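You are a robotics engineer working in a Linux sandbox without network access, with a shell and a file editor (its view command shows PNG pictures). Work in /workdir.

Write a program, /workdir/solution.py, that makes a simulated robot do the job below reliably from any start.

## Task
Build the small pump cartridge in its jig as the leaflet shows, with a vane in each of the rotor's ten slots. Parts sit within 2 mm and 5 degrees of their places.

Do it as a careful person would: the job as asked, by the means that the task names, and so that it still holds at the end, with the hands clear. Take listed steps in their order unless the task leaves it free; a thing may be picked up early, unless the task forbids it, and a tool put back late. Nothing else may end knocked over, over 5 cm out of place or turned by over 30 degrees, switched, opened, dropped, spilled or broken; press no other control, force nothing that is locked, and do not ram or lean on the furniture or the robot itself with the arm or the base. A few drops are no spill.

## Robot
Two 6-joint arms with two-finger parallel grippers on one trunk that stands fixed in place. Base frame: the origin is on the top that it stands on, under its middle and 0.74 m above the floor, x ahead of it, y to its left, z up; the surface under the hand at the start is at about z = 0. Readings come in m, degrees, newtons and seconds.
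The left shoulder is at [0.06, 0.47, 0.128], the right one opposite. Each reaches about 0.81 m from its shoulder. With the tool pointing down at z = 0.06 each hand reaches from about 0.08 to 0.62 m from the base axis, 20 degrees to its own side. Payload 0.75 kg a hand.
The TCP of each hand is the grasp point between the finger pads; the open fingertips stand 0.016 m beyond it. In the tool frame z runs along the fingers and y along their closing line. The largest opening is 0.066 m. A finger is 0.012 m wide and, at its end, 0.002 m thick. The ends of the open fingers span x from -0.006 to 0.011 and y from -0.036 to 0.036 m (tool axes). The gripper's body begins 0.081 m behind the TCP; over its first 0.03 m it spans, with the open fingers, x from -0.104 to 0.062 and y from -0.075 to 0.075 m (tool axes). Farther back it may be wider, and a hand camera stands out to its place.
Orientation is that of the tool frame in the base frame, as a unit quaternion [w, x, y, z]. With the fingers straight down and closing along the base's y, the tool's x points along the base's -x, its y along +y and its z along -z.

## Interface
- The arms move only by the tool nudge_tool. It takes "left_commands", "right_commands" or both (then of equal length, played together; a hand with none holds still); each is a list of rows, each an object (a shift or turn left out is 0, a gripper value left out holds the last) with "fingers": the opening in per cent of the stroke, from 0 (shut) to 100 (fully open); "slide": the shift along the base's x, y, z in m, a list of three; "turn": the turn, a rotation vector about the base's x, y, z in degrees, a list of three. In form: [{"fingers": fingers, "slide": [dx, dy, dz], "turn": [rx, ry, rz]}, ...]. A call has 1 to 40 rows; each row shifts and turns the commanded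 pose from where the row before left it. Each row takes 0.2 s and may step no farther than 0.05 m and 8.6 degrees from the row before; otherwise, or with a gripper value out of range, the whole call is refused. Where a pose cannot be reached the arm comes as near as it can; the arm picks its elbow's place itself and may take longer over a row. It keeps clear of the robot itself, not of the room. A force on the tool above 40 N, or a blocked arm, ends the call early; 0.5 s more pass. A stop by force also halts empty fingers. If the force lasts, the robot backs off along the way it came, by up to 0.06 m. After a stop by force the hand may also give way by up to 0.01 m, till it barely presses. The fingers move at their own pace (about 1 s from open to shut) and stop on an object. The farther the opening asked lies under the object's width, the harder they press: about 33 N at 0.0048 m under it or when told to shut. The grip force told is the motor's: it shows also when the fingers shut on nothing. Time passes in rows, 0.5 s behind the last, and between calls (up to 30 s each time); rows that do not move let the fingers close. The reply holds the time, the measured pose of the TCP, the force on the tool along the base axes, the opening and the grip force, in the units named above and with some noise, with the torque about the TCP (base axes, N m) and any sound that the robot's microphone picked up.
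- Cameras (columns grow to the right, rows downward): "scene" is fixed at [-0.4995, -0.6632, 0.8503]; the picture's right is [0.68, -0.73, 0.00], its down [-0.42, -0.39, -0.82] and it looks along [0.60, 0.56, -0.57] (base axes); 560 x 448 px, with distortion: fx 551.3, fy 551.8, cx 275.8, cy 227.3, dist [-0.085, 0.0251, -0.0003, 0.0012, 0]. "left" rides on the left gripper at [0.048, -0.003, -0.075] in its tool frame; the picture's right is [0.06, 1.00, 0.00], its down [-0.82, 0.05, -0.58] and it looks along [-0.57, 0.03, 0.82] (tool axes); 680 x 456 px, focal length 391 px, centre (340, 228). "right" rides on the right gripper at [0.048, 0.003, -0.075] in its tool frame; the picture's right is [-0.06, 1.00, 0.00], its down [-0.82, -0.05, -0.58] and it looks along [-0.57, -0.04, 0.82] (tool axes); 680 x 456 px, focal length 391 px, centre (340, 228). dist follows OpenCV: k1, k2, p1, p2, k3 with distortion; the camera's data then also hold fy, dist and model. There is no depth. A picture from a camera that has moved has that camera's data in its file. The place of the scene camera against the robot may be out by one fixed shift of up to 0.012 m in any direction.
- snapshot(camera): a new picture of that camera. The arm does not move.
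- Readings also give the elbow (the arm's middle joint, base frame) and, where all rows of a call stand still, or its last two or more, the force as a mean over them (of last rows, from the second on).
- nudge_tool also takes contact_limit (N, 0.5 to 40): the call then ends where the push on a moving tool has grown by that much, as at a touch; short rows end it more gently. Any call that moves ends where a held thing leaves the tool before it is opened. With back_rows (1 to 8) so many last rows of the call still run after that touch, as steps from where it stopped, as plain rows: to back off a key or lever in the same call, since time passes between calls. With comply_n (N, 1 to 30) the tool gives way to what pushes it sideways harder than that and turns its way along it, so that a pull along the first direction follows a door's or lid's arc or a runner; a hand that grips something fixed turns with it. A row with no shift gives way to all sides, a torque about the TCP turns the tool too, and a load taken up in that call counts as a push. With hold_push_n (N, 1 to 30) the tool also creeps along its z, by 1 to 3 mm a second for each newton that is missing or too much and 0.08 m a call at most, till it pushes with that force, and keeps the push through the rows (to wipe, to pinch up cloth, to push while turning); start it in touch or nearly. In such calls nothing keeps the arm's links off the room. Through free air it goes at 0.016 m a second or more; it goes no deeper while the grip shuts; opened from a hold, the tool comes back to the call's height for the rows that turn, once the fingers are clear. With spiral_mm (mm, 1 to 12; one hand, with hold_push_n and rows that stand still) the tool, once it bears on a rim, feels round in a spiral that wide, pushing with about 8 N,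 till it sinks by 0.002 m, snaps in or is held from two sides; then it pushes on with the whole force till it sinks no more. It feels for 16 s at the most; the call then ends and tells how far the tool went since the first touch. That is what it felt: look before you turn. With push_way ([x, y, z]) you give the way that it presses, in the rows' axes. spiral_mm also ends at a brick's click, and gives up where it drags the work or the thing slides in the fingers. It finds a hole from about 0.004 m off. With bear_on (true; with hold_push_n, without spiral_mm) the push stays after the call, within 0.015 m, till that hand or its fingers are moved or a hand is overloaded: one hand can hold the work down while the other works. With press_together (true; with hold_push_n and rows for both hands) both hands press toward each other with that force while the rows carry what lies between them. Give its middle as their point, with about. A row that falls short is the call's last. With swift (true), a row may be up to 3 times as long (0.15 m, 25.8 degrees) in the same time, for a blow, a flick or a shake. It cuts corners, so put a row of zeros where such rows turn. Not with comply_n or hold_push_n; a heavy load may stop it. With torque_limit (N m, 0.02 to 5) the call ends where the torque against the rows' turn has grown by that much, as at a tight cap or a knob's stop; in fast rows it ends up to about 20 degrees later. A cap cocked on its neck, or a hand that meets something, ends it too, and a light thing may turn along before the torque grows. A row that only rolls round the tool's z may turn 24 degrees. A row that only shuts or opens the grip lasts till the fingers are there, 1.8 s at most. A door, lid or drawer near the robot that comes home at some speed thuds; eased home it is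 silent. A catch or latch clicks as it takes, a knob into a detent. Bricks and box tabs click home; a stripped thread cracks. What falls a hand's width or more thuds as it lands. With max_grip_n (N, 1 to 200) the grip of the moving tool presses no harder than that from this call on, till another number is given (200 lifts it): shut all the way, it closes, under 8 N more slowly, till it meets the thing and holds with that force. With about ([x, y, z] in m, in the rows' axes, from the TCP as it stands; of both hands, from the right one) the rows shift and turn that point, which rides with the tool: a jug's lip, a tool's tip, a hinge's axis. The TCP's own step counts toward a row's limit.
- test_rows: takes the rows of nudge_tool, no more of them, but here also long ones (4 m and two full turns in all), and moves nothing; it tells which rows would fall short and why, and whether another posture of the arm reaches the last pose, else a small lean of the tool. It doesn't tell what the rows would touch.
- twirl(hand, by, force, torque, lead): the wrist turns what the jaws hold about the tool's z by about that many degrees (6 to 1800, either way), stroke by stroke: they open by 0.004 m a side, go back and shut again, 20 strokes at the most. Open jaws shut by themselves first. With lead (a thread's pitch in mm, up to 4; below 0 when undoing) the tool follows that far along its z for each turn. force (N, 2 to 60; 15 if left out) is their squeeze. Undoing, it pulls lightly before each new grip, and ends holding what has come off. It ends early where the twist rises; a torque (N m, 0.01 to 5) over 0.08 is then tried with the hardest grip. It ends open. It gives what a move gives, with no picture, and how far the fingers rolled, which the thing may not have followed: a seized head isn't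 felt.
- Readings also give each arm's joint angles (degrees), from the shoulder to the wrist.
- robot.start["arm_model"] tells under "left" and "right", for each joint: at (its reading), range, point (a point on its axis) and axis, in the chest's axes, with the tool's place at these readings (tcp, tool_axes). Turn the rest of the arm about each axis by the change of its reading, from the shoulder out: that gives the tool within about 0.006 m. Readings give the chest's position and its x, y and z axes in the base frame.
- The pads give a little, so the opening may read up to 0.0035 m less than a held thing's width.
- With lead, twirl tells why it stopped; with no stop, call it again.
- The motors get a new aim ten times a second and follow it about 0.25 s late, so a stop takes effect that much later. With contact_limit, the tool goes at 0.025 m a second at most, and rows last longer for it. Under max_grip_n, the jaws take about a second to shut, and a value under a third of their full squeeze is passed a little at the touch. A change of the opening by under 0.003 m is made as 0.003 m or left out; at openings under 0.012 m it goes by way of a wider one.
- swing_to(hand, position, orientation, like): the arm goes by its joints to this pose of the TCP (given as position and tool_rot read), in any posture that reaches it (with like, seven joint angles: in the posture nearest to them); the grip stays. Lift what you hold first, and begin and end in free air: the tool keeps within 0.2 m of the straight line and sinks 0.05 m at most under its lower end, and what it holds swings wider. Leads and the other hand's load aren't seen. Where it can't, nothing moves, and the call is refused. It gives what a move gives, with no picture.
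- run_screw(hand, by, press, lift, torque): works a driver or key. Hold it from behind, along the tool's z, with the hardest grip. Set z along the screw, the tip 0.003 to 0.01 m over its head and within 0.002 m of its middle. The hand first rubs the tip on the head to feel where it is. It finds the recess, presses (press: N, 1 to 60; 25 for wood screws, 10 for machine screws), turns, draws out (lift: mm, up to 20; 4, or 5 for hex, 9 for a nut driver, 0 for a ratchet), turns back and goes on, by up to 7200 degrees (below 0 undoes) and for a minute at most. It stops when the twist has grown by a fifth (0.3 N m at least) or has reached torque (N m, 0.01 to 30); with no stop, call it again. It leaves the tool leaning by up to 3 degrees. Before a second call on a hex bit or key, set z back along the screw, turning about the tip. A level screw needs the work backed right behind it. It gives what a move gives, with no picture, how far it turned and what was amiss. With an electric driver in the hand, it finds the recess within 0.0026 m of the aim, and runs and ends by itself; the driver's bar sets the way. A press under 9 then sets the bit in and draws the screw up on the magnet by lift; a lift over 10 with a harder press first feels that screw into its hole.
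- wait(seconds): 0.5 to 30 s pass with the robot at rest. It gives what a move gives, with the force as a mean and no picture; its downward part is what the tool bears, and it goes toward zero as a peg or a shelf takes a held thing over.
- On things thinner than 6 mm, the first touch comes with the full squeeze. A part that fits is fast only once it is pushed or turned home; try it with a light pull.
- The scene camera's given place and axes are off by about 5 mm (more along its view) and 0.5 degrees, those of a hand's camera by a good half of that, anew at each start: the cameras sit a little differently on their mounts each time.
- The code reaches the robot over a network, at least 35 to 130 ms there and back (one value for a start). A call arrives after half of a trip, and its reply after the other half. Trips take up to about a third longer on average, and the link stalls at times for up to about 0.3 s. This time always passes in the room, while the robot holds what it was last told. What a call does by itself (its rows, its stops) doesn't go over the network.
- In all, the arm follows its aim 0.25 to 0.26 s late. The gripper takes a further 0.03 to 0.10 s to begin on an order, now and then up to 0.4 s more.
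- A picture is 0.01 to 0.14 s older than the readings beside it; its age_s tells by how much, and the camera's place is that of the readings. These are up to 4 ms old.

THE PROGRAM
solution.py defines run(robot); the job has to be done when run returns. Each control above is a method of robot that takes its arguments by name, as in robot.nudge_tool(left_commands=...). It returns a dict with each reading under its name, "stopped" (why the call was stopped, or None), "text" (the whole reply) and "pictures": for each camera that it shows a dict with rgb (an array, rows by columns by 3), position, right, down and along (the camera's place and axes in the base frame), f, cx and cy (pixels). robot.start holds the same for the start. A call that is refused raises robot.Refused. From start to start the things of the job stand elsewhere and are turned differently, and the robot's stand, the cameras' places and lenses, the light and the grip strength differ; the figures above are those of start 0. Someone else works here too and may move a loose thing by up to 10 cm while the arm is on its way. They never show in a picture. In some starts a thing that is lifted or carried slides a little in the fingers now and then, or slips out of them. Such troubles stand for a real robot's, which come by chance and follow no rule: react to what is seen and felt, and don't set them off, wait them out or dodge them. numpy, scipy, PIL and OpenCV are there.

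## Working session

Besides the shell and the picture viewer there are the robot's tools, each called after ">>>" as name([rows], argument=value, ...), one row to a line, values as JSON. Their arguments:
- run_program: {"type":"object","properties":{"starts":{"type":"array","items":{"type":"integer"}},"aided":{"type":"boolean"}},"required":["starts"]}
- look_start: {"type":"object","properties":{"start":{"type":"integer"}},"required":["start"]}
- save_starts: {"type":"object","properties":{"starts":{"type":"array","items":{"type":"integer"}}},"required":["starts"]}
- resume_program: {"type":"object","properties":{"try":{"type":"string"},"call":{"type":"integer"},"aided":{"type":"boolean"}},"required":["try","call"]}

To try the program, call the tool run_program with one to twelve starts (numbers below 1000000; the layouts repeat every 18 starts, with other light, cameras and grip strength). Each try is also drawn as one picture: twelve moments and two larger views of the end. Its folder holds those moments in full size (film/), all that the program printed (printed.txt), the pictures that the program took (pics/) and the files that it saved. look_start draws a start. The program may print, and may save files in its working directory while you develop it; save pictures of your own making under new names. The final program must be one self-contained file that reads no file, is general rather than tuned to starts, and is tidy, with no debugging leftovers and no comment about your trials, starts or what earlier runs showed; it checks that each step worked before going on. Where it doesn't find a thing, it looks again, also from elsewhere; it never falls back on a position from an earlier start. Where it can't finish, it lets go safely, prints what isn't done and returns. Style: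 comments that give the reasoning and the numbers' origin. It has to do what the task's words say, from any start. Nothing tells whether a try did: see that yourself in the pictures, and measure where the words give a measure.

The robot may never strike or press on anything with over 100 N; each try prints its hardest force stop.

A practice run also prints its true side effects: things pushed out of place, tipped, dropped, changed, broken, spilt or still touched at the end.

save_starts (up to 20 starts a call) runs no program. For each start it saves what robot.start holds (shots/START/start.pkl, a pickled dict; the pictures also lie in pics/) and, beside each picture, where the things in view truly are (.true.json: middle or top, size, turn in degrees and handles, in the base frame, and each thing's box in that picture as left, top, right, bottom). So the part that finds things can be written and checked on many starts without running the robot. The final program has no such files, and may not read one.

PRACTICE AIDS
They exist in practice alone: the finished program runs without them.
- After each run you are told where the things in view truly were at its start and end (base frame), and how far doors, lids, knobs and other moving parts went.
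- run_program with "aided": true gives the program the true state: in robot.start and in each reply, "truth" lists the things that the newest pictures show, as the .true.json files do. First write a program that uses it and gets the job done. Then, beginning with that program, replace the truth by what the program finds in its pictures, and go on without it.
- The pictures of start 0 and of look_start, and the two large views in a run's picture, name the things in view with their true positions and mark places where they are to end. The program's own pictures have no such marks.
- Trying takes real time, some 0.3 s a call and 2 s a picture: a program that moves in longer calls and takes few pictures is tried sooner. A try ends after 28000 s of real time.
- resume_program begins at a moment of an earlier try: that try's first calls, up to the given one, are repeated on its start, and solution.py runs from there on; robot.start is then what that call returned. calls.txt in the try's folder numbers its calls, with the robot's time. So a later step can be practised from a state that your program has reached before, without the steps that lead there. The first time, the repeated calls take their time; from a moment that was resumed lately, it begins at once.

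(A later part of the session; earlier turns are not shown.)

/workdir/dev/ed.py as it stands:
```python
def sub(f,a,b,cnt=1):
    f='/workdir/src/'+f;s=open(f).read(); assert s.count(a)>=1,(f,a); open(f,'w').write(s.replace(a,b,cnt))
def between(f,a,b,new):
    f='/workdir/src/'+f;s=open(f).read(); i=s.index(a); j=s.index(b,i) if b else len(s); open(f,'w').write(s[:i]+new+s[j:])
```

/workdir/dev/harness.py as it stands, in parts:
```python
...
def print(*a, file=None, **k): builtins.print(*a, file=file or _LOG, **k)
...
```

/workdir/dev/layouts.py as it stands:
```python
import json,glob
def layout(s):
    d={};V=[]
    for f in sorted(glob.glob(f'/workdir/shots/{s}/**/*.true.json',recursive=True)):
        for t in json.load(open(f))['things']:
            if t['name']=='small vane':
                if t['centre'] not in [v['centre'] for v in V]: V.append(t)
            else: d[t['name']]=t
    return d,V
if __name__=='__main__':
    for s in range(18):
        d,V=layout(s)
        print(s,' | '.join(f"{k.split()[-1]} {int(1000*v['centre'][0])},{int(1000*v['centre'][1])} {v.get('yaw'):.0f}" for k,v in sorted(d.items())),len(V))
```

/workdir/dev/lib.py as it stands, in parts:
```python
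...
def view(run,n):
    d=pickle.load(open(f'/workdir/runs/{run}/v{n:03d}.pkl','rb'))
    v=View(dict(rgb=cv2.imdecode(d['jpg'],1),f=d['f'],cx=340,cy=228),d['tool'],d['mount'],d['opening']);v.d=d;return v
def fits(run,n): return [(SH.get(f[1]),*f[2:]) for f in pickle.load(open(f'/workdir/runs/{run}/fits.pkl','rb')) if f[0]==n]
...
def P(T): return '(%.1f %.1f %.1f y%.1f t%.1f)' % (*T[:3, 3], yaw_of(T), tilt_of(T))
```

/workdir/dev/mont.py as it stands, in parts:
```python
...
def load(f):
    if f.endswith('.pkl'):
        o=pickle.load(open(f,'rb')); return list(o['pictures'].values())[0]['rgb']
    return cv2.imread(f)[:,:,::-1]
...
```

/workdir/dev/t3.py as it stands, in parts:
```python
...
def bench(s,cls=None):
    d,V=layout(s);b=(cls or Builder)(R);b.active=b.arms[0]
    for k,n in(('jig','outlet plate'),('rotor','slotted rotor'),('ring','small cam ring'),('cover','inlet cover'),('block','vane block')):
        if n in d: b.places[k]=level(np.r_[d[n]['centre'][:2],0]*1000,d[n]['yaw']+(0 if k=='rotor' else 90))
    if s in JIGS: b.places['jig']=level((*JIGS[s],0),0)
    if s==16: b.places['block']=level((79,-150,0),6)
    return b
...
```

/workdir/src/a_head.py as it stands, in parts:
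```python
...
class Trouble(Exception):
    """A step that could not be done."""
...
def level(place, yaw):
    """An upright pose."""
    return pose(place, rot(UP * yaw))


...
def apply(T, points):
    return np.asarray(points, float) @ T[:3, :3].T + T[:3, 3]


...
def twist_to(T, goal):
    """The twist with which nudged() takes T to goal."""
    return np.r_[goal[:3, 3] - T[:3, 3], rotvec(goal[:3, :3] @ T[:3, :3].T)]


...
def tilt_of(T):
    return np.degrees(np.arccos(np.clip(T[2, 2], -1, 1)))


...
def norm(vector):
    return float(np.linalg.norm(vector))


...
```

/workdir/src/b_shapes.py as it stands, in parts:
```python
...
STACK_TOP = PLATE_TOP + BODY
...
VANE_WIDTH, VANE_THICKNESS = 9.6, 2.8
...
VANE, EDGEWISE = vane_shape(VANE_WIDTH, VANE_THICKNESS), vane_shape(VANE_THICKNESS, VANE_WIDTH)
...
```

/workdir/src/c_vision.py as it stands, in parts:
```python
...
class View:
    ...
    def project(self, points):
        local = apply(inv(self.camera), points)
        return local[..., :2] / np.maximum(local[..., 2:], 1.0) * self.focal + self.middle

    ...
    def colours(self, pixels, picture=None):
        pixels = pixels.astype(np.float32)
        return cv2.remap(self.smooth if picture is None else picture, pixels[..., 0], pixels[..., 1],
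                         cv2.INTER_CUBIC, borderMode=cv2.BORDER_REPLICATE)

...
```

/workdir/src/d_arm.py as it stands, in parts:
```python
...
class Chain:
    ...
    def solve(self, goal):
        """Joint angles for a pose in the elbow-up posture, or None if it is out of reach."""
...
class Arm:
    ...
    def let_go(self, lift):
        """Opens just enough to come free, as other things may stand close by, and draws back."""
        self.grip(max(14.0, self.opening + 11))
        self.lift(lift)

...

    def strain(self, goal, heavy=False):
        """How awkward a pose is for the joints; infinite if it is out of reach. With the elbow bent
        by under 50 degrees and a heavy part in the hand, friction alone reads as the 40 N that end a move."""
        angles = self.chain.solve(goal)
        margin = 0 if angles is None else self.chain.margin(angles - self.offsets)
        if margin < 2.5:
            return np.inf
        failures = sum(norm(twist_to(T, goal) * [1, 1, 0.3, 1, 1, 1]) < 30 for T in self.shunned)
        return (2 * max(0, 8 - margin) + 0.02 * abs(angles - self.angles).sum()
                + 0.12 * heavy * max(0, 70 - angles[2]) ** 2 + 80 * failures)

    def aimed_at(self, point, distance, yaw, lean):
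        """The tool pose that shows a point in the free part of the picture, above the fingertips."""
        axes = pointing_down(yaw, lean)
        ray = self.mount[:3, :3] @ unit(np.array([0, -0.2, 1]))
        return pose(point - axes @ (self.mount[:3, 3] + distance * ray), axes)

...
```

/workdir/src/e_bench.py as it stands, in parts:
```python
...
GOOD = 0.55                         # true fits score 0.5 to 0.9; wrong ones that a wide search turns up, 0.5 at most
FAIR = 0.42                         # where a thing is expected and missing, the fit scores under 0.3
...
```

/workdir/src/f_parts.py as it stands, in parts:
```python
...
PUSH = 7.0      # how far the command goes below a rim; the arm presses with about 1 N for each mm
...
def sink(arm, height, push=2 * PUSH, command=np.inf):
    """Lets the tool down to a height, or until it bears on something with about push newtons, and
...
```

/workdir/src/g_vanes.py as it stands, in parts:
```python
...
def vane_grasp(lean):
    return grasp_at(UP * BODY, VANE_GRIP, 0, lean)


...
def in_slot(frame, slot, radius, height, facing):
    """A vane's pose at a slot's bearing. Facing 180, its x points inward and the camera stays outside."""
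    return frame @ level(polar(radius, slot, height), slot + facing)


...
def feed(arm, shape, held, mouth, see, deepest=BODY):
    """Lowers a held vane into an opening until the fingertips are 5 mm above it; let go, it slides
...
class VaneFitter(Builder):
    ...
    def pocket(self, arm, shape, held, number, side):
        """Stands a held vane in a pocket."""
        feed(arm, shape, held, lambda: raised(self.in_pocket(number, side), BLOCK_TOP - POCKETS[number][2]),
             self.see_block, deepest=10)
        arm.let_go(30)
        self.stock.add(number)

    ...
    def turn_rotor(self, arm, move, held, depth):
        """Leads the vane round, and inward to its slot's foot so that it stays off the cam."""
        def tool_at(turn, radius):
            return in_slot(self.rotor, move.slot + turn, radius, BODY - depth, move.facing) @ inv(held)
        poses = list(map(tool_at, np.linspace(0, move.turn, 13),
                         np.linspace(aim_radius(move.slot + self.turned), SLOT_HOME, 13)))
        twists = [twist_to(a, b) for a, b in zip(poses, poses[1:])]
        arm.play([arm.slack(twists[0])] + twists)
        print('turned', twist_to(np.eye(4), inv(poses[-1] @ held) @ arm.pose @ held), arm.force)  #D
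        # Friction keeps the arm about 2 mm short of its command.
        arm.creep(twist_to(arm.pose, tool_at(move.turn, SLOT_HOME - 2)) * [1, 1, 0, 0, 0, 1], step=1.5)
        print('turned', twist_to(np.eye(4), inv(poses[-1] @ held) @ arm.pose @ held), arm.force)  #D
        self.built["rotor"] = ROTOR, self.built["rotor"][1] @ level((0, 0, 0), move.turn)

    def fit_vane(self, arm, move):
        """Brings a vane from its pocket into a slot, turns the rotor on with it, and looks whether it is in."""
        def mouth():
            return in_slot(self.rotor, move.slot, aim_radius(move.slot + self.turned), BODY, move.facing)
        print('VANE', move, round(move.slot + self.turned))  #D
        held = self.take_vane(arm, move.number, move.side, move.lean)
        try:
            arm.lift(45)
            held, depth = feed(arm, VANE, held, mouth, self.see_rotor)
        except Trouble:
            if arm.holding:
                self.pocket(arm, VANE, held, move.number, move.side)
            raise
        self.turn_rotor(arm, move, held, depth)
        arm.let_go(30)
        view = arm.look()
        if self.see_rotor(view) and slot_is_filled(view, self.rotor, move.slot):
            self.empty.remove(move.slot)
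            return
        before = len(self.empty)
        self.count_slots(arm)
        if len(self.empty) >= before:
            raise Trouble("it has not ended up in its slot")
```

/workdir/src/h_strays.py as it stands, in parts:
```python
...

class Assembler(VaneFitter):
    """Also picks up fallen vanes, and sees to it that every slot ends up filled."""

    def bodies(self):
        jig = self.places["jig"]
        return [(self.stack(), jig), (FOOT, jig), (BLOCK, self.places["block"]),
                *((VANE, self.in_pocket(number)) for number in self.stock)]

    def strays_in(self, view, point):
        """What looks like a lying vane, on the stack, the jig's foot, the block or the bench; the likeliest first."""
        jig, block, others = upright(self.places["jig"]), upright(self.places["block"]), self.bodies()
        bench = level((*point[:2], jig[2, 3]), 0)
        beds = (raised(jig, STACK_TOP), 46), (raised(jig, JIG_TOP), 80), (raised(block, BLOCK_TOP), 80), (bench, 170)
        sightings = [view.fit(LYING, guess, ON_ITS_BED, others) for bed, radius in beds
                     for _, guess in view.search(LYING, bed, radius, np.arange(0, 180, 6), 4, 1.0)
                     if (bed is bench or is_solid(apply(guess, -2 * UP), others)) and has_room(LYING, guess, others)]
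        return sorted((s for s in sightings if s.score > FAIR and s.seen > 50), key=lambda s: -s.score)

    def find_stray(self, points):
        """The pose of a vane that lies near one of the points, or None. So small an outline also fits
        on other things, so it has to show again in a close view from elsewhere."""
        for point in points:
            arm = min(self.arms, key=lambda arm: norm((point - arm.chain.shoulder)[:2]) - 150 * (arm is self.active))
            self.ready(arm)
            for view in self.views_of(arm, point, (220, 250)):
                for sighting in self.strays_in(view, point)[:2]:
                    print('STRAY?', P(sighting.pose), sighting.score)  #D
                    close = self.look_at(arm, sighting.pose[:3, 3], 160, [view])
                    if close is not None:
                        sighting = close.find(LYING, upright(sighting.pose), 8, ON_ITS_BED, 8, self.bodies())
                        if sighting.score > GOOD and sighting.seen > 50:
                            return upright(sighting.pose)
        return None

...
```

View /workdir/pics/m1.png

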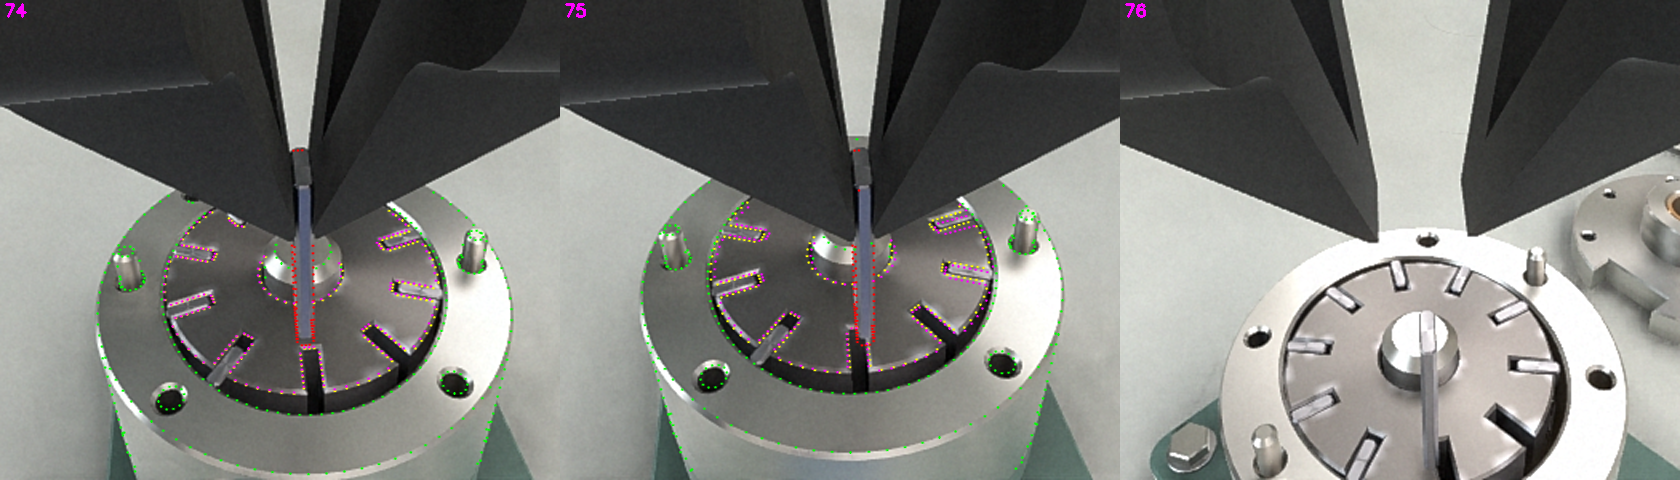

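```bash
cd /workdir && cat > dev/t16.py <<'EOF'
import re,glob,sys,numpy as np
np.set_printoptions(linewidth=200,suppress=True,precision=1)
for d in sorted(sum([glob.glob(f'/workdir/runs/{p}_start*') for p in sys.argv[1:]],[])):
    L=open(d+'/log.txt').read();s=int(d.split('start')[1])
    V=L.split('\nVANE')[1:];R=[];E=[]
    for v in V:
        t=[np.array(x.split(),float) for x in re.findall(r'\nturned \[([^\]]*)\]',v)[:2]]
        if len(t)==2: R.append(np.r_[t[0][:3],t[1][:3]])
        v=v.split('\nturned')[0]
        E+=[np.array(x.split(),float)[:3] for x in re.findall(r'  entry \[([^\]]*)\]',v)]
    if R:
        R=np.array(R);st=re.findall(r'STATION (\w+) \((-?\d+), (-?\d)',L)[:2]
        print(d[-11:],'L%2d'%(s%18),st[0],'z',R[:,2].round(0).astype(int),'x2 %.1f+-%.1f'%(R[:,3].mean(),R[:,3].std()),'entries',len(E),np.std(E,0))
EOF
python3 dev/t16.py 029 030 031
```

```text
Traceback (most recent call last):
  File "/workdir/dev/t16.py", line 13, in <module>
    print(d[-11:],'L%2d'%(s%18),st[0],'z',R[:,2].round(0).astype(int),'x2 %.1f+-%.1f'%(R[:,3].mean(),R[:,3].std()),'entries',len(E),np.std(E,0))
                                ~~^^^
IndexError: list index out of range
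```

```bash
cd /workdir && sed -i 's/st\[0\],/st[:1],/' dev/t16.py && python3 dev/t16.py 027 028 029 030 031
```

```text
029_start40 L 4 [] z [ 2  2 -1  0  0  1  0  0  3  0] x2 -0.4+-0.9 entries 10 [0.3 0.3 1.4]
029_start55 L 1 [] z [ 6 -2 -1 -2  0 -3  0 -1  0] x2 0.2+-0.5 entries 10 [0.4 0.3 0.7]
029_start56 L 2 [] z [-2 -3 -2 -1 -2 -3 -2 -1 -2 -2] x2 -0.4+-0.7 entries 10 [0.3 0.3 0.6]
029_start57 L 3 [] z [1 1 2 1 0 3 3 3 2 2] x2 -0.4+-0.3 entries 10 [0.6 0.5 0.9]
029_start59 L 5 [] z [-1 -1 -1 -1 -1  0 -1  0  0  0] x2 0.0+-0.6 entries 10 [0.5 0.5 1.6]
029_start60 L 6 [] z [ 4  0  2 -1 -1 -1  0 -1 -1  0] x2 -0.2+-0.5 entries 11 [0.4 0.4 1.1]
029_start63 L 9 [] z [-3  0  1  1  1  1  0  1 -1  1] x2 1.5+-0.5 entries 11 [0.4 0.3 1.3]
029_start64 L10 [] z [ 4 -3 -4 -3 -3 -4 -2 -2 -4 -4] x2 0.5+-0.4 entries 11 [0.4 0.3 1.3]
029_start65 L11 [] z [0 2 1 0 1 0 3 3 0 3] x2 1.4+-1.2 entries 10 [0.3 0.4 0.7]
029_start68 L14 [] z [-1 -1 -1 -2 -1 -1  0  0 -1 -2] x2 -1.2+-0.6 entries 10 [0.5 0.4 2. ]
029_start70 L16 [] z [1 2 1 2 1 4 0 4 2 1] x2 1.7+-0.7 entries 10 [0.3 0.2 0.9]
030_start40 L 4 [('right', '-90', '-1')] z [ 3 -1  1  1 -1  0 -2  1  0 -3] x2 -1.1+-1.2 entries 10 [0.4 0.4 0.9]
030_start55 L 1 [('right', '-90', '1')] z [ 1  1  1  1  1  1  0  2  1 -2] x2 0.6+-0.8 entries 10 [0.3 0.3 1.2]
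030_start57 L 3 [('left', '90', '-1')] z [-3 -2 -2 -3 -1 -3 -3 -3 -3 -3] x2 -0.0+-0.6 entries 10 [0.3 0.4 0.5]
030_start67 L13 [('right', '-90', '1')] z [-1  0 -1  0 -2  0  0  0 -1 -4] x2 -0.2+-0.6 entries 10 [0.3 0.2 2.1]
030_start73 L 1 [('right', '-90', '1')] z [ 0  2  0 -1 -1  1  0 -1  0 -2] x2 0.2+-0.5 entries 10 [0.3 0.4 1.1]
030_start74 L 2 [('left', '90', '-1')] z [-2 -2 -2  0 -1 -1 -2 -1 -2 -2] x2 -0.4+-0.5 entries 10 [0.7 0.4 0.7]
030_start79 L 7 [('left', '90', '-1')] z [2 3 3 3 1 3 1 3] x2 0.8+-0.5 entries 9 [0.4 0.4 1. ]
31_start101 L11 [('right', '-90', '-1')] z [ 2 -1  5  6  6  8  6  5  1 -1] x2 1.6+-0.6 entries 10 [0.4 0.5 1.9]
031_start55 L 1 [('right', '-90', '1')] z [ 0  0  1  0  1  0  0  0 -1 -2] x2 -0.0+-0.5 entries 10 [0.5 0.4 1.3]
031_start74 L 2 [('right', '-90', '-1')] z [ 2  2  1  2  1  0  3  0  5 -3] x2 0.4+-0.4 entries 10 [0.5 0.2 0.6]
031_start79 L 7 [('left', '90', '-1')] z [ 1  3  3  3  3  2  1 -1  2 -2] x2 0.6+-0.5 entries 11 [0.6 0.6 1.3]
031_start83 L11 [('right', '-90', '-1')] z [ 8  4 -1  3  5 -1  5  8 18  3 -2] x2 1.2+-1.0 entries 18 [0.5 0.7 2.2]
031_start88 L16 [('right', '-90', '1')] z [ 5  1  1  0  3  3  1  5  5 -1] x2 1.4+-0.9 entries 11 [0.3 0.3 0.4]
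031_start92 L 2 [('right', '-120', '1')] z [ 3  0  1  2  1  1  2  1  4 -2] x2 0.4+-0.5 entries 10 [0.4 0.3 0.5]
031_start97 L 7 [('right', '-100', '1')] z [ 0  0  0 -1 -1  0  1 -1  0  0] x2 0.7+-0.5 entries 12 [0.2 0.2 1.1]
```

```bash
cd /workdir && for s in 101 88; do echo == $s; grep -n 'find block\|^VANE\|!!\|^PLAN\|^STATION\|^The' runs/031_start$s/log.txt | sed 's/np.float64//g; s/Move(cost=([0-9.]*), //' | cut -c1-105; done; grep -B8 -A6 'fingers shut' runs/031_start79/log.txt | cut -c1-120
```

```text
== 101
10:PLAN rotor 6.451979504450724 left 342.0 lean 0.0
40:PLAN ring 10.880611836972731 left 180 lean 0.0
97: v34 find block (246.5 -17.7 1.5 y-3.9 t0.3) sc 0.79 n270
98: v35 find block (246.7 -17.0 0.9 y-3.8 t0.3) sc 0.89 n195
129: v36 find block (246.0 -17.0 1.5 y-3.8 t0.1) sc 0.88 n246
137:STATION right (-90, -1, array([28.25, 27.31, 26.46, 26.14, 42.69, 27.79, 26.72, 25.88, 30.32,   inf])
138:VANE number=7, side=180, lean=-28, slot=(288.0), facing=180, turn=(-35.49992693801079)) 269
139: v37 find block (246.1 -16.9 1.6 y-3.7 t0.6) sc 0.83 n194
161:VANE number=3, side=180, lean=-28, slot=(324.0), facing=180, turn=(-37.73424653530958)) 272
162: !! t336.2 right row 22 (row 22: the arm is stretched; short by 0.001 m and 3.0 degrees) {} (252.9 38
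163: v40 find block (245.9 -19.4 1.6 y-4.4 t0.6) sc 0.80 n93
183:VANE number=2, side=180, lean=-28, slot=(0.0), facing=180, turn=(-36.70397884419839)) -89
184: v43 find block (246.2 -19.6 1.9 y-4.5 t0.5) sc 0.82 n100
205:VANE number=6, side=180, lean=-28, slot=(36.0), facing=180, turn=(-37.816598117257485)) -88
206: v46 find block (245.8 -19.9 1.3 y-4.4 t0.1) sc 0.81 n174
231:VANE number=1, side=180, lean=-28, slot=(72.0), facing=180, turn=(-38.50005431095164)) -87
232: v49 find block (246.1 -21.5 1.3 y-4.6 t0.3) sc 0.75 n91
279:VANE number=5, side=180, lean=-28, slot=(108.0), facing=180, turn=(-39.31260760437135)) 273
280: v54 find block (245.6 -23.0 1.3 y-4.1 t0.3) sc 0.78 n190
301:VANE number=8, side=180, lean=-28, slot=(144.0), facing=180, turn=(-37.690617613281404)) 272
302: v57 find block (245.1 -23.4 1.6 y-4.7 t0.1) sc 0.74 n193
322:VANE number=0, side=180, lean=-28, slot=(180.0), facing=180, turn=(-38.2653400661635)) 272
323: v60 find block (245.1 -24.9 1.4 y-4.5 t0.5) sc 0.75 n101
369:VANE number=4, side=180, lean=-28, slot=(216.0), facing=180, turn=(-40.62198475291086)) 275
370: v65 find block (243.7 -25.2 1.2 y-4.8 t0.5) sc 0.76 n114
392: v68 find block (244.2 -26.7 1.0 y-4.5 t0.5) sc 0.65 n151
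399: v69 find block (244.2 -26.6 1.3 y-4.6 t0.1) sc 0.67 n124
430: v72 find block (244.6 -27.0 1.0 y-4.7 t0.4) sc 0.76 n247
431: v73 find block (244.3 -26.8 0.4 y-4.8 t0.5) sc 0.78 n244
462: v74 find block (243.5 -27.2 1.0 y-4.8 t0.3) sc 0.79 n283
470:STATION right (-100, 1, array([20.31, 19.33, 18.56, 18.33,   inf, 19.79, 18.9 , 18.27, 20.86,   inf])
471:VANE number=7, side=180, lean=-28, slot=(252.0), facing=180, turn=(0.0)) 268
472: v75 find block (243.9 -26.7 1.2 y-4.5 t0.5) sc 0.67 n229
524:PLAN cover 45.625736680105895 left 180 lean 10.000000000000028
556:The pump cartridge is built.
== 88
10:PLAN rotor 22.733123995447425 right 414.0 lean 25.00000000000003
12:The rotor: it is no longer where it was.
14:PLAN rotor 25.772374966932368 right 414.0 lean 25.00000000000003
16:The rotor: it is no longer where it was.
18:PLAN rotor 24.12233260285993 right 414.0 lean 25.00000000000003
53:PLAN ring 19.448367112662353 left 180 lean 17.99999999999997
159: v47 find block (68.1 -149.0 1.9 y6.9 t0.2) sc 0.72 n289
160: v48 find block (66.7 -148.4 2.0 y6.8 t0.3) sc 0.74 n258
191: v49 find block (67.5 -149.1 2.1 y6.8 t0.3) sc 0.70 n252
199:STATION right (-90, 1, array([25.61, 25.14, 24.57, 33.73, 41.18, 25.05, 24.56, 24.06, 23.57, 52.14]))
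200:VANE number=8, side=180, lean=-41, slot=(288.0), facing=180, turn=(37.14100527654796)) 269
201: v50 find block (67.9 -148.0 2.0 y6.8 t0.7) sc 0.73 n211
246:VANE number=7, side=180, lean=-28, slot=(252.0), facing=180, turn=(33.636392235235064)) 272
247: v55 find block (67.8 -148.7 2.2 y6.7 t0.5) sc 0.72 n230
269:VANE number=6, side=180, lean=-28, slot=(216.0), facing=180, turn=(35.733109387972945)) 270
270: v58 find block (67.4 -149.3 2.3 y6.6 t0.4) sc 0.74 n227
317:VANE number=5, side=180, lean=-22, slot=(180.0), facing=180, turn=(36.857321299517196)) 269
318: v63 find block (66.9 -149.6 2.7 y6.6 t0.2) sc 0.66 n218
339:VANE number=0, side=180, lean=-34, slot=(144.0), facing=180, turn=(37.106935717795636)) 269
340: v66 find block (67.8 -149.7 3.4 y6.3 t1.2) sc 0.89 n95
387:VANE number=1, side=180, lean=-41, slot=(108.0), facing=180, turn=(36.391280391971065)) 270
388: v71 find block (67.2 -149.9 2.8 y6.4 t0.8) sc 0.80 n110
434:VANE number=2, side=180, lean=-47, slot=(72.0), facing=180, turn=(35.189646792455704)) -89
435: v76 find block (67.5 -149.4 2.1 y6.7 t0.7) sc 0.70 n116
484:VANE number=3, side=180, lean=-41, slot=(36.0), facing=180, turn=(39.00603067597049)) -93
485: v81 find block (67.1 -149.0 1.7 y6.9 t0.5) sc 0.72 n128
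539:VANE number=4, side=180, lean=-41, slot=(0.0), facing=180, turn=(40.2006050362736)) -94
540: v87 find block (66.7 -150.1 1.2 y7.1 t0.4) sc 0.73 n114
586:VANE number=9, side=180, lean=-28, slot=(324.0), facing=180, turn=(0.0)) 271
587: v92 find block (68.8 -151.8 2.5 y6.3 t0.5) sc 0.62 n222
640:PLAN cover 16.29009951767952 left 0 lean 17.99999999999997
676:The pump cartridge is built.
SEATED rotor (1.0 0.8 32.0 y-18.2 t2.0) 0.7516931316734212
 v16 fit jig (257.6 148.3 1.1 y-0.4 t0.4) sc 0.79 n535
 v17 find ring (353.6 336.9 -0.4 y-25.4 t0.6) sc 0.74 n251
 v17 find jig (353.1 337.0 2.5 y-24.1 t0.2) sc 0.28 n356
 v17 find cover (358.5 345.0 -2.5 y66.2 t0.4) sc 0.22 n303
PLAN ring 8.934753938960784 left 0 lean 0.0
 v18 find ring (353.2 336.7 0.2 y-24.7 t0.4) sc 0.74 n206
at grasp [ 0.62  0.3   0.75 -0.02  0.09 -0.45]
The ring: the fingers shut to 0.0 mm instead of 12.9 mm.
 v19 find ring (347.5 429.6 0.4 y-32.3 t0.4) sc 0.79 n185
 v19 find jig (347.5 429.6 2.1 y15.4 t0.4) sc 0.24 n286
 v19 find cover (350.3 432.6 -6.7 y-123.1 t0.2) sc 0.22 n244
PLAN ring 8.48543750286136 left 360 lean 0.0
 v20 find ring (347.0 430.0 0.7 y-31.3 t0.5) sc 0.79 n190
at grasp [-0.58  1.05 -1.1   0.17  0.09  0.42]
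```

```bash
cd /workdir/dev && cat > t17.py <<'EOF'
from t3 import *
b=bench(0,Assembler)
for j in [(270,50),(270,150),(220,150),(220,100),(270,0),(220,-50),(170,0)]:
    for arm,there in((b.arms[1],-90),(b.arms[0],90),(b.arms[0],-90)):
        r=[]
        for lean in (0,-8,-15,-22,-28,-34,-41):
            q=arm.chain.solve(in_slot(level((*j,0),0),there,27,STACK_TOP+20,180)@vane_grasp(lean))
            r.append('%4s'%('-' if q is None else '%.0f'%q[2]))
        print(j,arm.side[0],there,*r)
print(b.arms[0].chain.limits)
EOF
python3 t17.py
```

```text
(270, 50) r -90   48   61   71   79   86   92   98
(270, 50) l 90   83   90   97  103  107  112  117
(270, 50) l -90   69   59   49   35    -    -    -
(270, 150) r -90    -    -    -   39   52   62   71
(270, 150) l 90  105  110  115  120  123  127  131
(270, 150) l -90   96   89   83   78   73   68   62
(220, 150) r -90    -    -   31   50   60   69   78
(220, 150) l 90  111  116  121  126  130  134  138
(220, 150) l -90  101   95   89   84   79   74   69
(220, 100) r -90   22   47   60   70   78   85   92
(220, 100) l 90  101  107  112  118  122  127  131
(220, 100) l -90   90   82   75   68   62   55   47
(270, 0) r -90   68   78   85   92   97  103  108
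(270, 0) l 90   68   78   85   92   97  103  108
(270, 0) l -90   50   31    -    -    -    -    -
(220, -50) r -90   89   96  102  108  113  118  123
(220, -50) l 90   57   68   77   85   92   97  104
(220, -50) l -90   27    -    -    -    -    -    -
(170, 0) r -90   80   88   95  102  107  113  119
(170, 0) l 90   80   88   95  102  107  113  119
(170, 0) l -90   64   51   36    -    -    -    -
[[-175.    77.5]
 [-104.    70. ]
 [  35.   178. ]
 [-175.   175. ]
 [-105.   126. ]
 [-175.   175. ]]
```

```bash
cd /workdir/dev && python3 t3.py > /tmp/t3_before.txt; cat > e.py <<'EOF'
from ed import *
between('d_arm.py','    def strain(self','    def aimed_at(','''    def strain(self, goal, heavy=False):
        """How awkward a pose is for the joints; infinite if it is out of reach. With the elbow bent
        by under 50 degrees the hand wanders by several mm in small moves, and with a heavy part
        in it, friction alone reads as the 40 N that end a move."""
        angles = self.chain.solve(goal)
        margin = 0 if angles is None else self.chain.margin(angles - self.offsets)
        if margin < 2.5:
            return np.inf
        stretch = max(0, (72 if heavy else 60) - angles[2])
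        failures = sum(norm(twist_to(T, goal) * [1, 1, 0.3, 1, 1, 1]) < 30 for T in self.shunned)
        return 2 * max(0, 8 - margin) + 0.02 * abs(angles - self.angles).sum() + 0.1 * stretch ** 2 + 80 * failures

''')
sub('g_vanes.py','''        # Friction keeps the arm''','''        if sink(arm, poses[-1][2, 3] + 3, PUSH) > 5:   # far out, the joints' play may lift the hand on the way
            raise Trouble("it has come out of its slot")
        # Friction keeps the arm''')
sub('g_vanes.py','''            held, depth = feed(arm, VANE, held, mouth, self.see_rotor)
''','''            held, depth = feed(arm, VANE, held, mouth, self.see_rotor)
            self.turn_rotor(arm, move, held, depth)
''')
sub('g_vanes.py','''        self.turn_rotor(arm, move, held, depth)
        arm.let_go(30)''','''        arm.let_go(30)''')
sub('h_strays.py','''class Assembler(''','''def is_vane(view, sighting, score):
    """The block's corners and pockets also fit a lying vane's outline, but they are deep blue."""
    if sighting.score < score or sighting.seen < 50:
        return False
    face = apply(sighting.pose, [[x, 0, VANE_THICKNESS] for x in range(-14, 15, 2)])
    colour = np.median(view.colours(view.project(face)[None])[0], axis=0)
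    return colour.min() > 0.5 * colour.max()


class Assembler(''')
sub('h_strays.py','if s.score > FAIR and s.seen > 50)','if is_vane(view, s, FAIR))')
sub('h_strays.py','if sighting.score > GOOD and sighting.seen > 50:','if is_vane(close, sighting, GOOD):')
EOF
python3 e.py; python3 t3.py > /tmp/t3_after.txt; paste -d'\n' /tmp/t3_before.txt /tmp/t3_after.txt; python3 t5.py "[0,1]" 2 7 11 5 9 12 16
cat > t18.py <<'EOF'
from lib import *
for n in list(range(82,160)):
  try: v=view('031_start83',n)
  except: break
  for f in pickle.load(open('/workdir/runs/031_start83/fits.pkl','rb')):
    if f[0]==n and f[1]=='vane' and f[3]>.42 and tilt_of(f[2])<.3 and abs(f[2][2,3]-5)>1.2 and v.d['opening']>15:
        face=apply(f[2],[[x,0,2.8] for x in range(-14,15,2)]);c=np.median(v.colours(v.project(face)[None])[0],axis=0)
        print(n,P(f[2]),'%.2f'%f[3],c.round(),'%.2f'%(c.min()/c.max()))
EOF
python3 t18.py
```

```text
 0 rotor l c  7 lean  0 el  94  73 | ring l c 24 lean-25 el 123  71 | cover l c 36 lean-18 el  68  85 10.5s
 0 rotor l c  7 lean  0 el  94  73 | ring l c 24 lean-25 el 123  71 | cover l c 37 lean-18 el  68  85 10.8s
 1 rotor l c 79 lean 18 el 103  90 | ring l c 13 lean  0 el 134  84 | cover l c 32 lean  0 el  81  73 5.3s
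 1 rotor l c 79 lean 18 el 103  90 | ring l c 13 lean  0 el 134  84 | cover l c 32 lean  0 el  81  73 5.3s
 2 rotor l c 30 lean-32 el 123  75 | ring l c 49 lean  0 el 107  89 | cover l c 10 lean  0 el 123  97 8.7s
 2 rotor l c 30 lean-32 el 123  75 | ring l c 49 lean  0 el 107  89 | cover l c 10 lean  0 el 123  97 9.1s
 3 rotor l c 10 lean  0 el 130 103 | ring l c 11 lean  0 el 118  94 | cover l c 13 lean  0 el  96 103 3.7s
 3 rotor l c 10 lean  0 el 130 103 | ring l c 11 lean  0 el 118  94 | cover l c 13 lean  0 el  96 103 3.9s
 4 rotor r c 51 lean 18 el  69  74 | ring l c  8 lean  0 el 113  70 | cover l c 34 lean 18 el  96  75 9.2s
 4 rotor r c 52 lean 18 el  69  74 | ring l c  8 lean  0 el 113  70 | cover l c 34 lean 18 el  96  75 10.3s
 5 rotor l c 29 lean-32 el 128  72 | ring l c 10 lean  0 el 121  88 | cover l c 10 lean  0 el 116  97 6.0s
 5 rotor l c 29 lean-32 el 128  72 | ring l c 10 lean  0 el 121  88 | cover l c 10 lean  0 el 116  97 6.0s
 6 rotor l c  7 lean  0 el  97  72 | ring l c  9 lean  0 el 130  84 | cover l c 50 lean 18 el  91  90 3.7s
 6 rotor l c  7 lean  0 el  97  72 | ring l c  9 lean  0 el 130  84 | cover l c 50 lean 18 el  91  90 3.9s
 7 rotor l c 10 lean  0 el 124  97 | ring l c 15 lean  0 el 112  92 | cover l c 27 lean 18 el  71  83 7.5s
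 7 rotor l c 10 lean  0 el 124  97 | ring l c 15 lean  0 el 112  92 | cover l c 27 lean 18 el  71  83 7.2s
 8 rotor l c  7 lean  0 el  95  73 | ring l c 11 lean  0 el 141  82 | cover l c 43 lean 18 el 101  88 4.2s
 8 rotor l c  7 lean  0 el  95  73 | ring l c 11 lean  0 el 141  82 | cover l c 43 lean 18 el 101  88 3.7s
 9 rotor l c 34 lean-10 el  88  90 | ring l c 13 lean  0 el 118  90 | cover l c 19 lean-18 el 118  96 5.7s
 9 rotor l c 34 lean-10 el  88  90 | ring l c 13 lean  0 el 118  90 | cover l c 19 lean-18 el 118  96 5.5s
10 rotor r c 11 lean  0 el  72  79 | ring l c 37 lean-40 el 135  73 | cover l c 22 lean 18 el  86  66 14.8s
10 rotor r c 11 lean  0 el  72  79 | ring l c 37 lean-40 el 135  73 | cover l c 23 lean 18 el  86  66 14.5s
11 rotor l c 10 lean  0 el 134  97 | ring l c 13 lean  0 el 127  88 | cover l c 45 lean 18 el  85  85 4.5s
11 rotor l c 10 lean  0 el 134  97 | ring l c 13 lean  0 el 127  88 | cover l c 45 lean 18 el  85  85 4.5s
12 rotor l c 11 lean  0 el 118  97 | ring l c 25 lean-18 el 113  77 | cover l c 27 lean-10 el  68  94 10.4s
12 rotor l c 11 lean  0 el 118  97 | ring l c 25 lean-18 el 113  77 | cover l c 27 lean-10 el  71  92 10.4s
13 rotor l c 30 lean-32 el 109  72 | ring l c 11 lean  0 el 122  84 | cover l c 79 lean-10 el  97  74 7.0s
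13 rotor l c 30 lean-32 el 109  72 | ring l c 11 lean  0 el 122  84 | cover l c 79 lean-10 el  97  74 7.1s
14 rotor l c 12 lean  0 el  88  92 | ring l c 11 lean  0 el 119 101 | cover l c 39 lean-32 el 123  63 6.9s
14 rotor l c 12 lean  0 el  88  92 | ring l c 11 lean  0 el 119 101 | cover l c 41 lean-32 el 123  63 7.0s
15 rotor l c 26 lean-18 el  89  70 | ring l c 11 lean  0 el 117  84 | cover l c 46 lean 18 el 109  88 6.2s
15 rotor l c 27 lean-18 el  89  70 | ring l c 11 lean  0 el 117  84 | cover l c 46 lean 18 el 109  88 6.2s
16 rotor l c 20 lean-18 el  76  72 | ring l c 21 lean-18 el 111  76 | cover l c 16 lean-18 el  88  69 9.0s
16 rotor l c 20 lean-18 el  76  72 | ring l c 21 lean-18 el 111  76 | cover l c 16 lean-18 el  88  69 8.8s
17 rotor l c  8 lean  0 el 128  73 | ring l c 15 lean-18 el  94  74 | cover l c 15 lean  0 el  91  73 3.3s
17 rotor l c  8 lean  0 el 128  73 | ring l c 15 lean-18 el  94  74 | cover l c 15 lean  0 el  91  73 2.9s
RELAY right 5 36.462629162886074 0 0 7 0
RELAY right 9 55.24533488343217 0 0 5 0
RELAY right 9 53.43489287978529 0 0 5 0
RELAY right 0 31.748625324692146 0 0 7 0
2 [0. 0.] [l -90 -1] 8:22/-22 9:22/-22 7:22/-22 4:24/-15 3:24/-15 2:24/-8 6:33/-22 1:38/-15 5:118/-28 Rr0 >7 [l -90 -1] 7:22/-22/-90/0 15s
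2 [3. 7.] [l -90 -1] 7:22/-22 8:22/-22 9:22/-22 3:24/-15 2:24/-15 6:25/-22 4:26/0 1:30/-15 5:70/-28 0:87/-15/-90/0 9s
7 [0. 0.] [r -100 1] 7:44/-47/-90/26 2:38/-47 6:38/-47 8:39/-41 1:39/-47 3:39/-41 5:39/-47 0:39/-47 4:49/-41 9:78/-41/-100/0 9s
7 [3. 7.] [l -90 -1] 8:29/-22 4:30/-22 7:32/-22 3:34/-28 9:37/0 6:42/-28 2:43/-34 1:54/-34 0:69/-34 5:75/-28/-90/0 7s
11 [0. 0.] [l -90 -1] 9:25/-8 7:26/0 8:26/0 3:28/-22 4:28/0 2:30/-15 6:44/-8 1:48/0 0:140/0 Rr5 >7 [l -90 -1] 7:27/0/-90/0 13s
11 [3. 7.] [l -90 -1] 9:25/-8 8:26/-8 7:26/0 4:27/0 3:28/-22 2:30/-15 6:38/-8 1:42/-8 0:95/0 5:101/-8/-90/0 8s
5 [0. 0.] [r -110 1] 5:45/-34/-90/16 1:38/-34 2:38/-34 0:38/-34 6:38/-34 3:38/-34 7:44/-34 4:47/-34 8:61/-28 9:85/-22/-110/0 9s
5 [3. 7.] [r -120 1] 5:50/-34/-90/6 1:46/-34 0:46/-34 2:46/-34 6:48/-34 3:48/-34 7:56/-34 4:66/-34 8:79/-28 Rr9 >5 [r -110 1] 5:60/-34/-120/0 16s
9 [0. 0.] [r -110 1] 5:43/-34/-90/16 2:38/-34 1:38/-34 6:38/-34 0:38/-34 3:38/-34 7:41/-34 4:43/-34 8:58/-28 9:71/-28/-110/0 9s
9 [3. 7.] [r -120 1] 5:48/-34/-90/6 1:46/-34 2:46/-34 0:46/-34 6:47/-34 3:47/-34 7:52/-34 4:58/-34 8:73/-28 Rr9 >5 [r -110 1] 5:58/-34/-120/0 17s
12 [0. 0.] [r -100 1] 4:44/-47/-90/26 8:38/-47 3:38/-47 9:38/-47 7:38/-47 2:38/-47 6:39/-47 1:39/-47 5:39/-47 0:31/-28/-100/0 10s
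12 [3. 7.] [r -110 1] 4:47/-41/-90/16 9:38/-41 3:38/-41 8:38/-41 2:39/-41 7:39/-41 1:39/-41 6:39/-41 0:40/-41 5:39/-34/-110/0 10s
16 [0. 0.] [r -90 1] 6:35/-22 5:36/-22 7:36/-28 8:37/-34 0:37/-28 1:37/-34 2:38/-41 3:40/-41 4:47/-41 9:64/-28/-90/0 7s
16 [3. 7.] [r -90 1] 6:35/-22 5:35/-22 7:35/-28 8:36/-28 0:36/-28 1:37/-34 3:38/-41 2:38/-41 4:44/-41 9:66/-28/-90/0 7s
83 (246.0 145.8 66.6 y160.9 t0.0) 0.43 [142. 139. 141.] 0.98
83 (230.9 149.3 66.6 y168.0 t0.0) 0.49 [149. 147. 148.] 0.98
83 (275.1 51.6 18.7 y88.8 t0.0) 0.52 [ 74. 117. 198.] 0.37
83 (273.1 51.2 0.6 y89.1 t0.0) 0.58 [ 45.  71. 121.] 0.37
84 (275.7 47.6 0.6 y88.7 t0.0) 0.64 [ 66.  99. 166.] 0.40
85 (274.9 42.2 0.6 y-91.3 t0.0) 0.74 [ 67.  94. 154.] 0.44
89 (250.0 152.3 66.6 y136.6 t0.0) 0.44 [133. 129. 133.] 0.97
89 (276.7 36.9 16.0 y86.6 t0.0) 0.51 [ 83. 122. 200.] 0.41
89 (226.1 25.2 16.0 y87.1 t0.0) 0.46 [ 82. 126. 208.] 0.40
89 (211.8 -105.0 0.6 y176.8 t0.0) 0.60 [ 81. 125. 209.] 0.39
92 (272.8 118.3 66.6 y6.4 t0.0) 0.47 [144. 146. 136.] 0.93
92 (259.6 -36.3 16.0 y87.1 t0.0) 0.48 [102. 142. 223.] 0.46
92 (261.1 -6.3 16.0 y86.9 t0.0) 0.50 [ 94. 137. 221.] 0.43
92 (226.3 25.4 16.0 y87.1 t0.0) 0.45 [ 84. 128. 214.] 0.39
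93 (263.3 -7.4 16.0 y88.0 t0.0) 0.48 [ 67. 109. 187.] 0.36
94 (262.1 -37.3 16.0 y86.8 t0.0) 0.47 [ 68. 107. 185.] 0.37
110 (255.1 -72.7 16.4 y87.2 t0.0) 0.49 [ 72. 115. 199.] 0.36
110 (204.4 -86.5 16.4 y87.5 t0.0) 0.46 [ 72. 117. 204.] 0.35
111 (258.2 -74.5 16.3 y87.8 t0.0) 0.50 [ 75. 116. 197.] 0.38
113 (255.1 -73.7 16.4 y88.6 t0.0) 0.50 [ 65. 107. 186.] 0.35
113 (256.7 -13.1 16.4 y88.6 t0.0) 0.45 [ 58. 101. 181.] 0.32
113 (217.1 -41.6 16.4 y87.6 t0.0) 0.46 [ 66. 110. 187.] 0.35
113 (266.6 -89.2 16.4 y88.5 t0.0) 0.43 [ 67. 110. 192.] 0.35
113 (192.3 -86.4 3.5 y88.8 t0.0) 0.54 [ 67. 111. 192.] 0.35
115 (256.8 -73.3 16.4 y87.6 t0.0) 0.51 [ 73. 112. 192.] 0.38
116 (509.5 37.7 3.5 y94.1 t0.0) 0.59 [186. 184. 175.] 0.94
116 (522.7 14.6 3.5 y4.8 t0.0) 0.49 [193. 190. 180.] 0.93
119 (254.3 145.5 69.5 y137.5 t0.0) 0.66 [159. 163. 168.] 0.94
119 (276.6 162.3 69.5 y54.2 t0.0) 0.62 [138. 136. 140.] 0.97
120 (261.5 142.8 69.5 y142.9 t0.1) 0.58 [141. 139. 140.] 0.98
121 (256.5 152.2 69.5 y-39.6 t0.0) 0.54 [216. 210. 213.] 0.97
122 (256.5 151.7 68.0 y-39.5 t0.0) 0.69 [201. 196. 198.] 0.98
123 (294.8 -50.6 1.0 y175.4 t0.0) 0.79 [254. 253. 253.] 1.00
123 (210.1 -102.4 1.0 y-2.7 t0.0) 0.73 [ 77. 122. 207.] 0.37
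124 (294.1 -50.5 1.0 y175.9 t0.0) 0.69 [108. 108. 112.] 0.96
125 (284.4 -57.2 1.0 y176.2 t0.0) 0.60 [144. 151. 167.] 0.86
126 (286.4 -49.0 3.6 y175.2 t0.0) 0.48 [57. 62. 71.] 0.80
130 (322.0 92.5 17.5 y90.4 t0.0) 0.43 [ 85. 109. 100.] 0.78
130 (222.1 -15.2 18.4 y87.4 t0.0) 0.48 [ 64. 104. 181.] 0.36
130 (257.8 -76.3 18.4 y87.8 t0.0) 0.50 [ 74. 114. 192.] 0.39
130 (221.1 -44.8 18.4 y87.4 t0.0) 0.56 [ 67. 108. 188.] 0.36
130 (292.3 -61.7 3.5 y-4.1 t0.0) 0.85 [162. 159. 164.] 0.97
130 (195.7 -92.5 3.5 y87.9 t0.0) 0.67 [ 71. 114. 197.] 0.36
130 (200.2 36.3 3.5 y88.2 t0.0) 0.81 [ 63. 103. 179.] 0.35
131 (291.5 -59.4 3.5 y-4.3 t0.0) 0.86 [148. 145. 148.] 0.98
132 (299.7 -59.0 3.5 y174.2 t0.0) 0.69 [164. 171. 189.] 0.87
133 (296.1 -59.8 3.6 y176.2 t0.1) 0.63 [145. 152. 170.] 0.86
134 (296.0 -59.4 3.4 y175.1 t0.1) 0.67 [144. 149. 168.] 0.86
```

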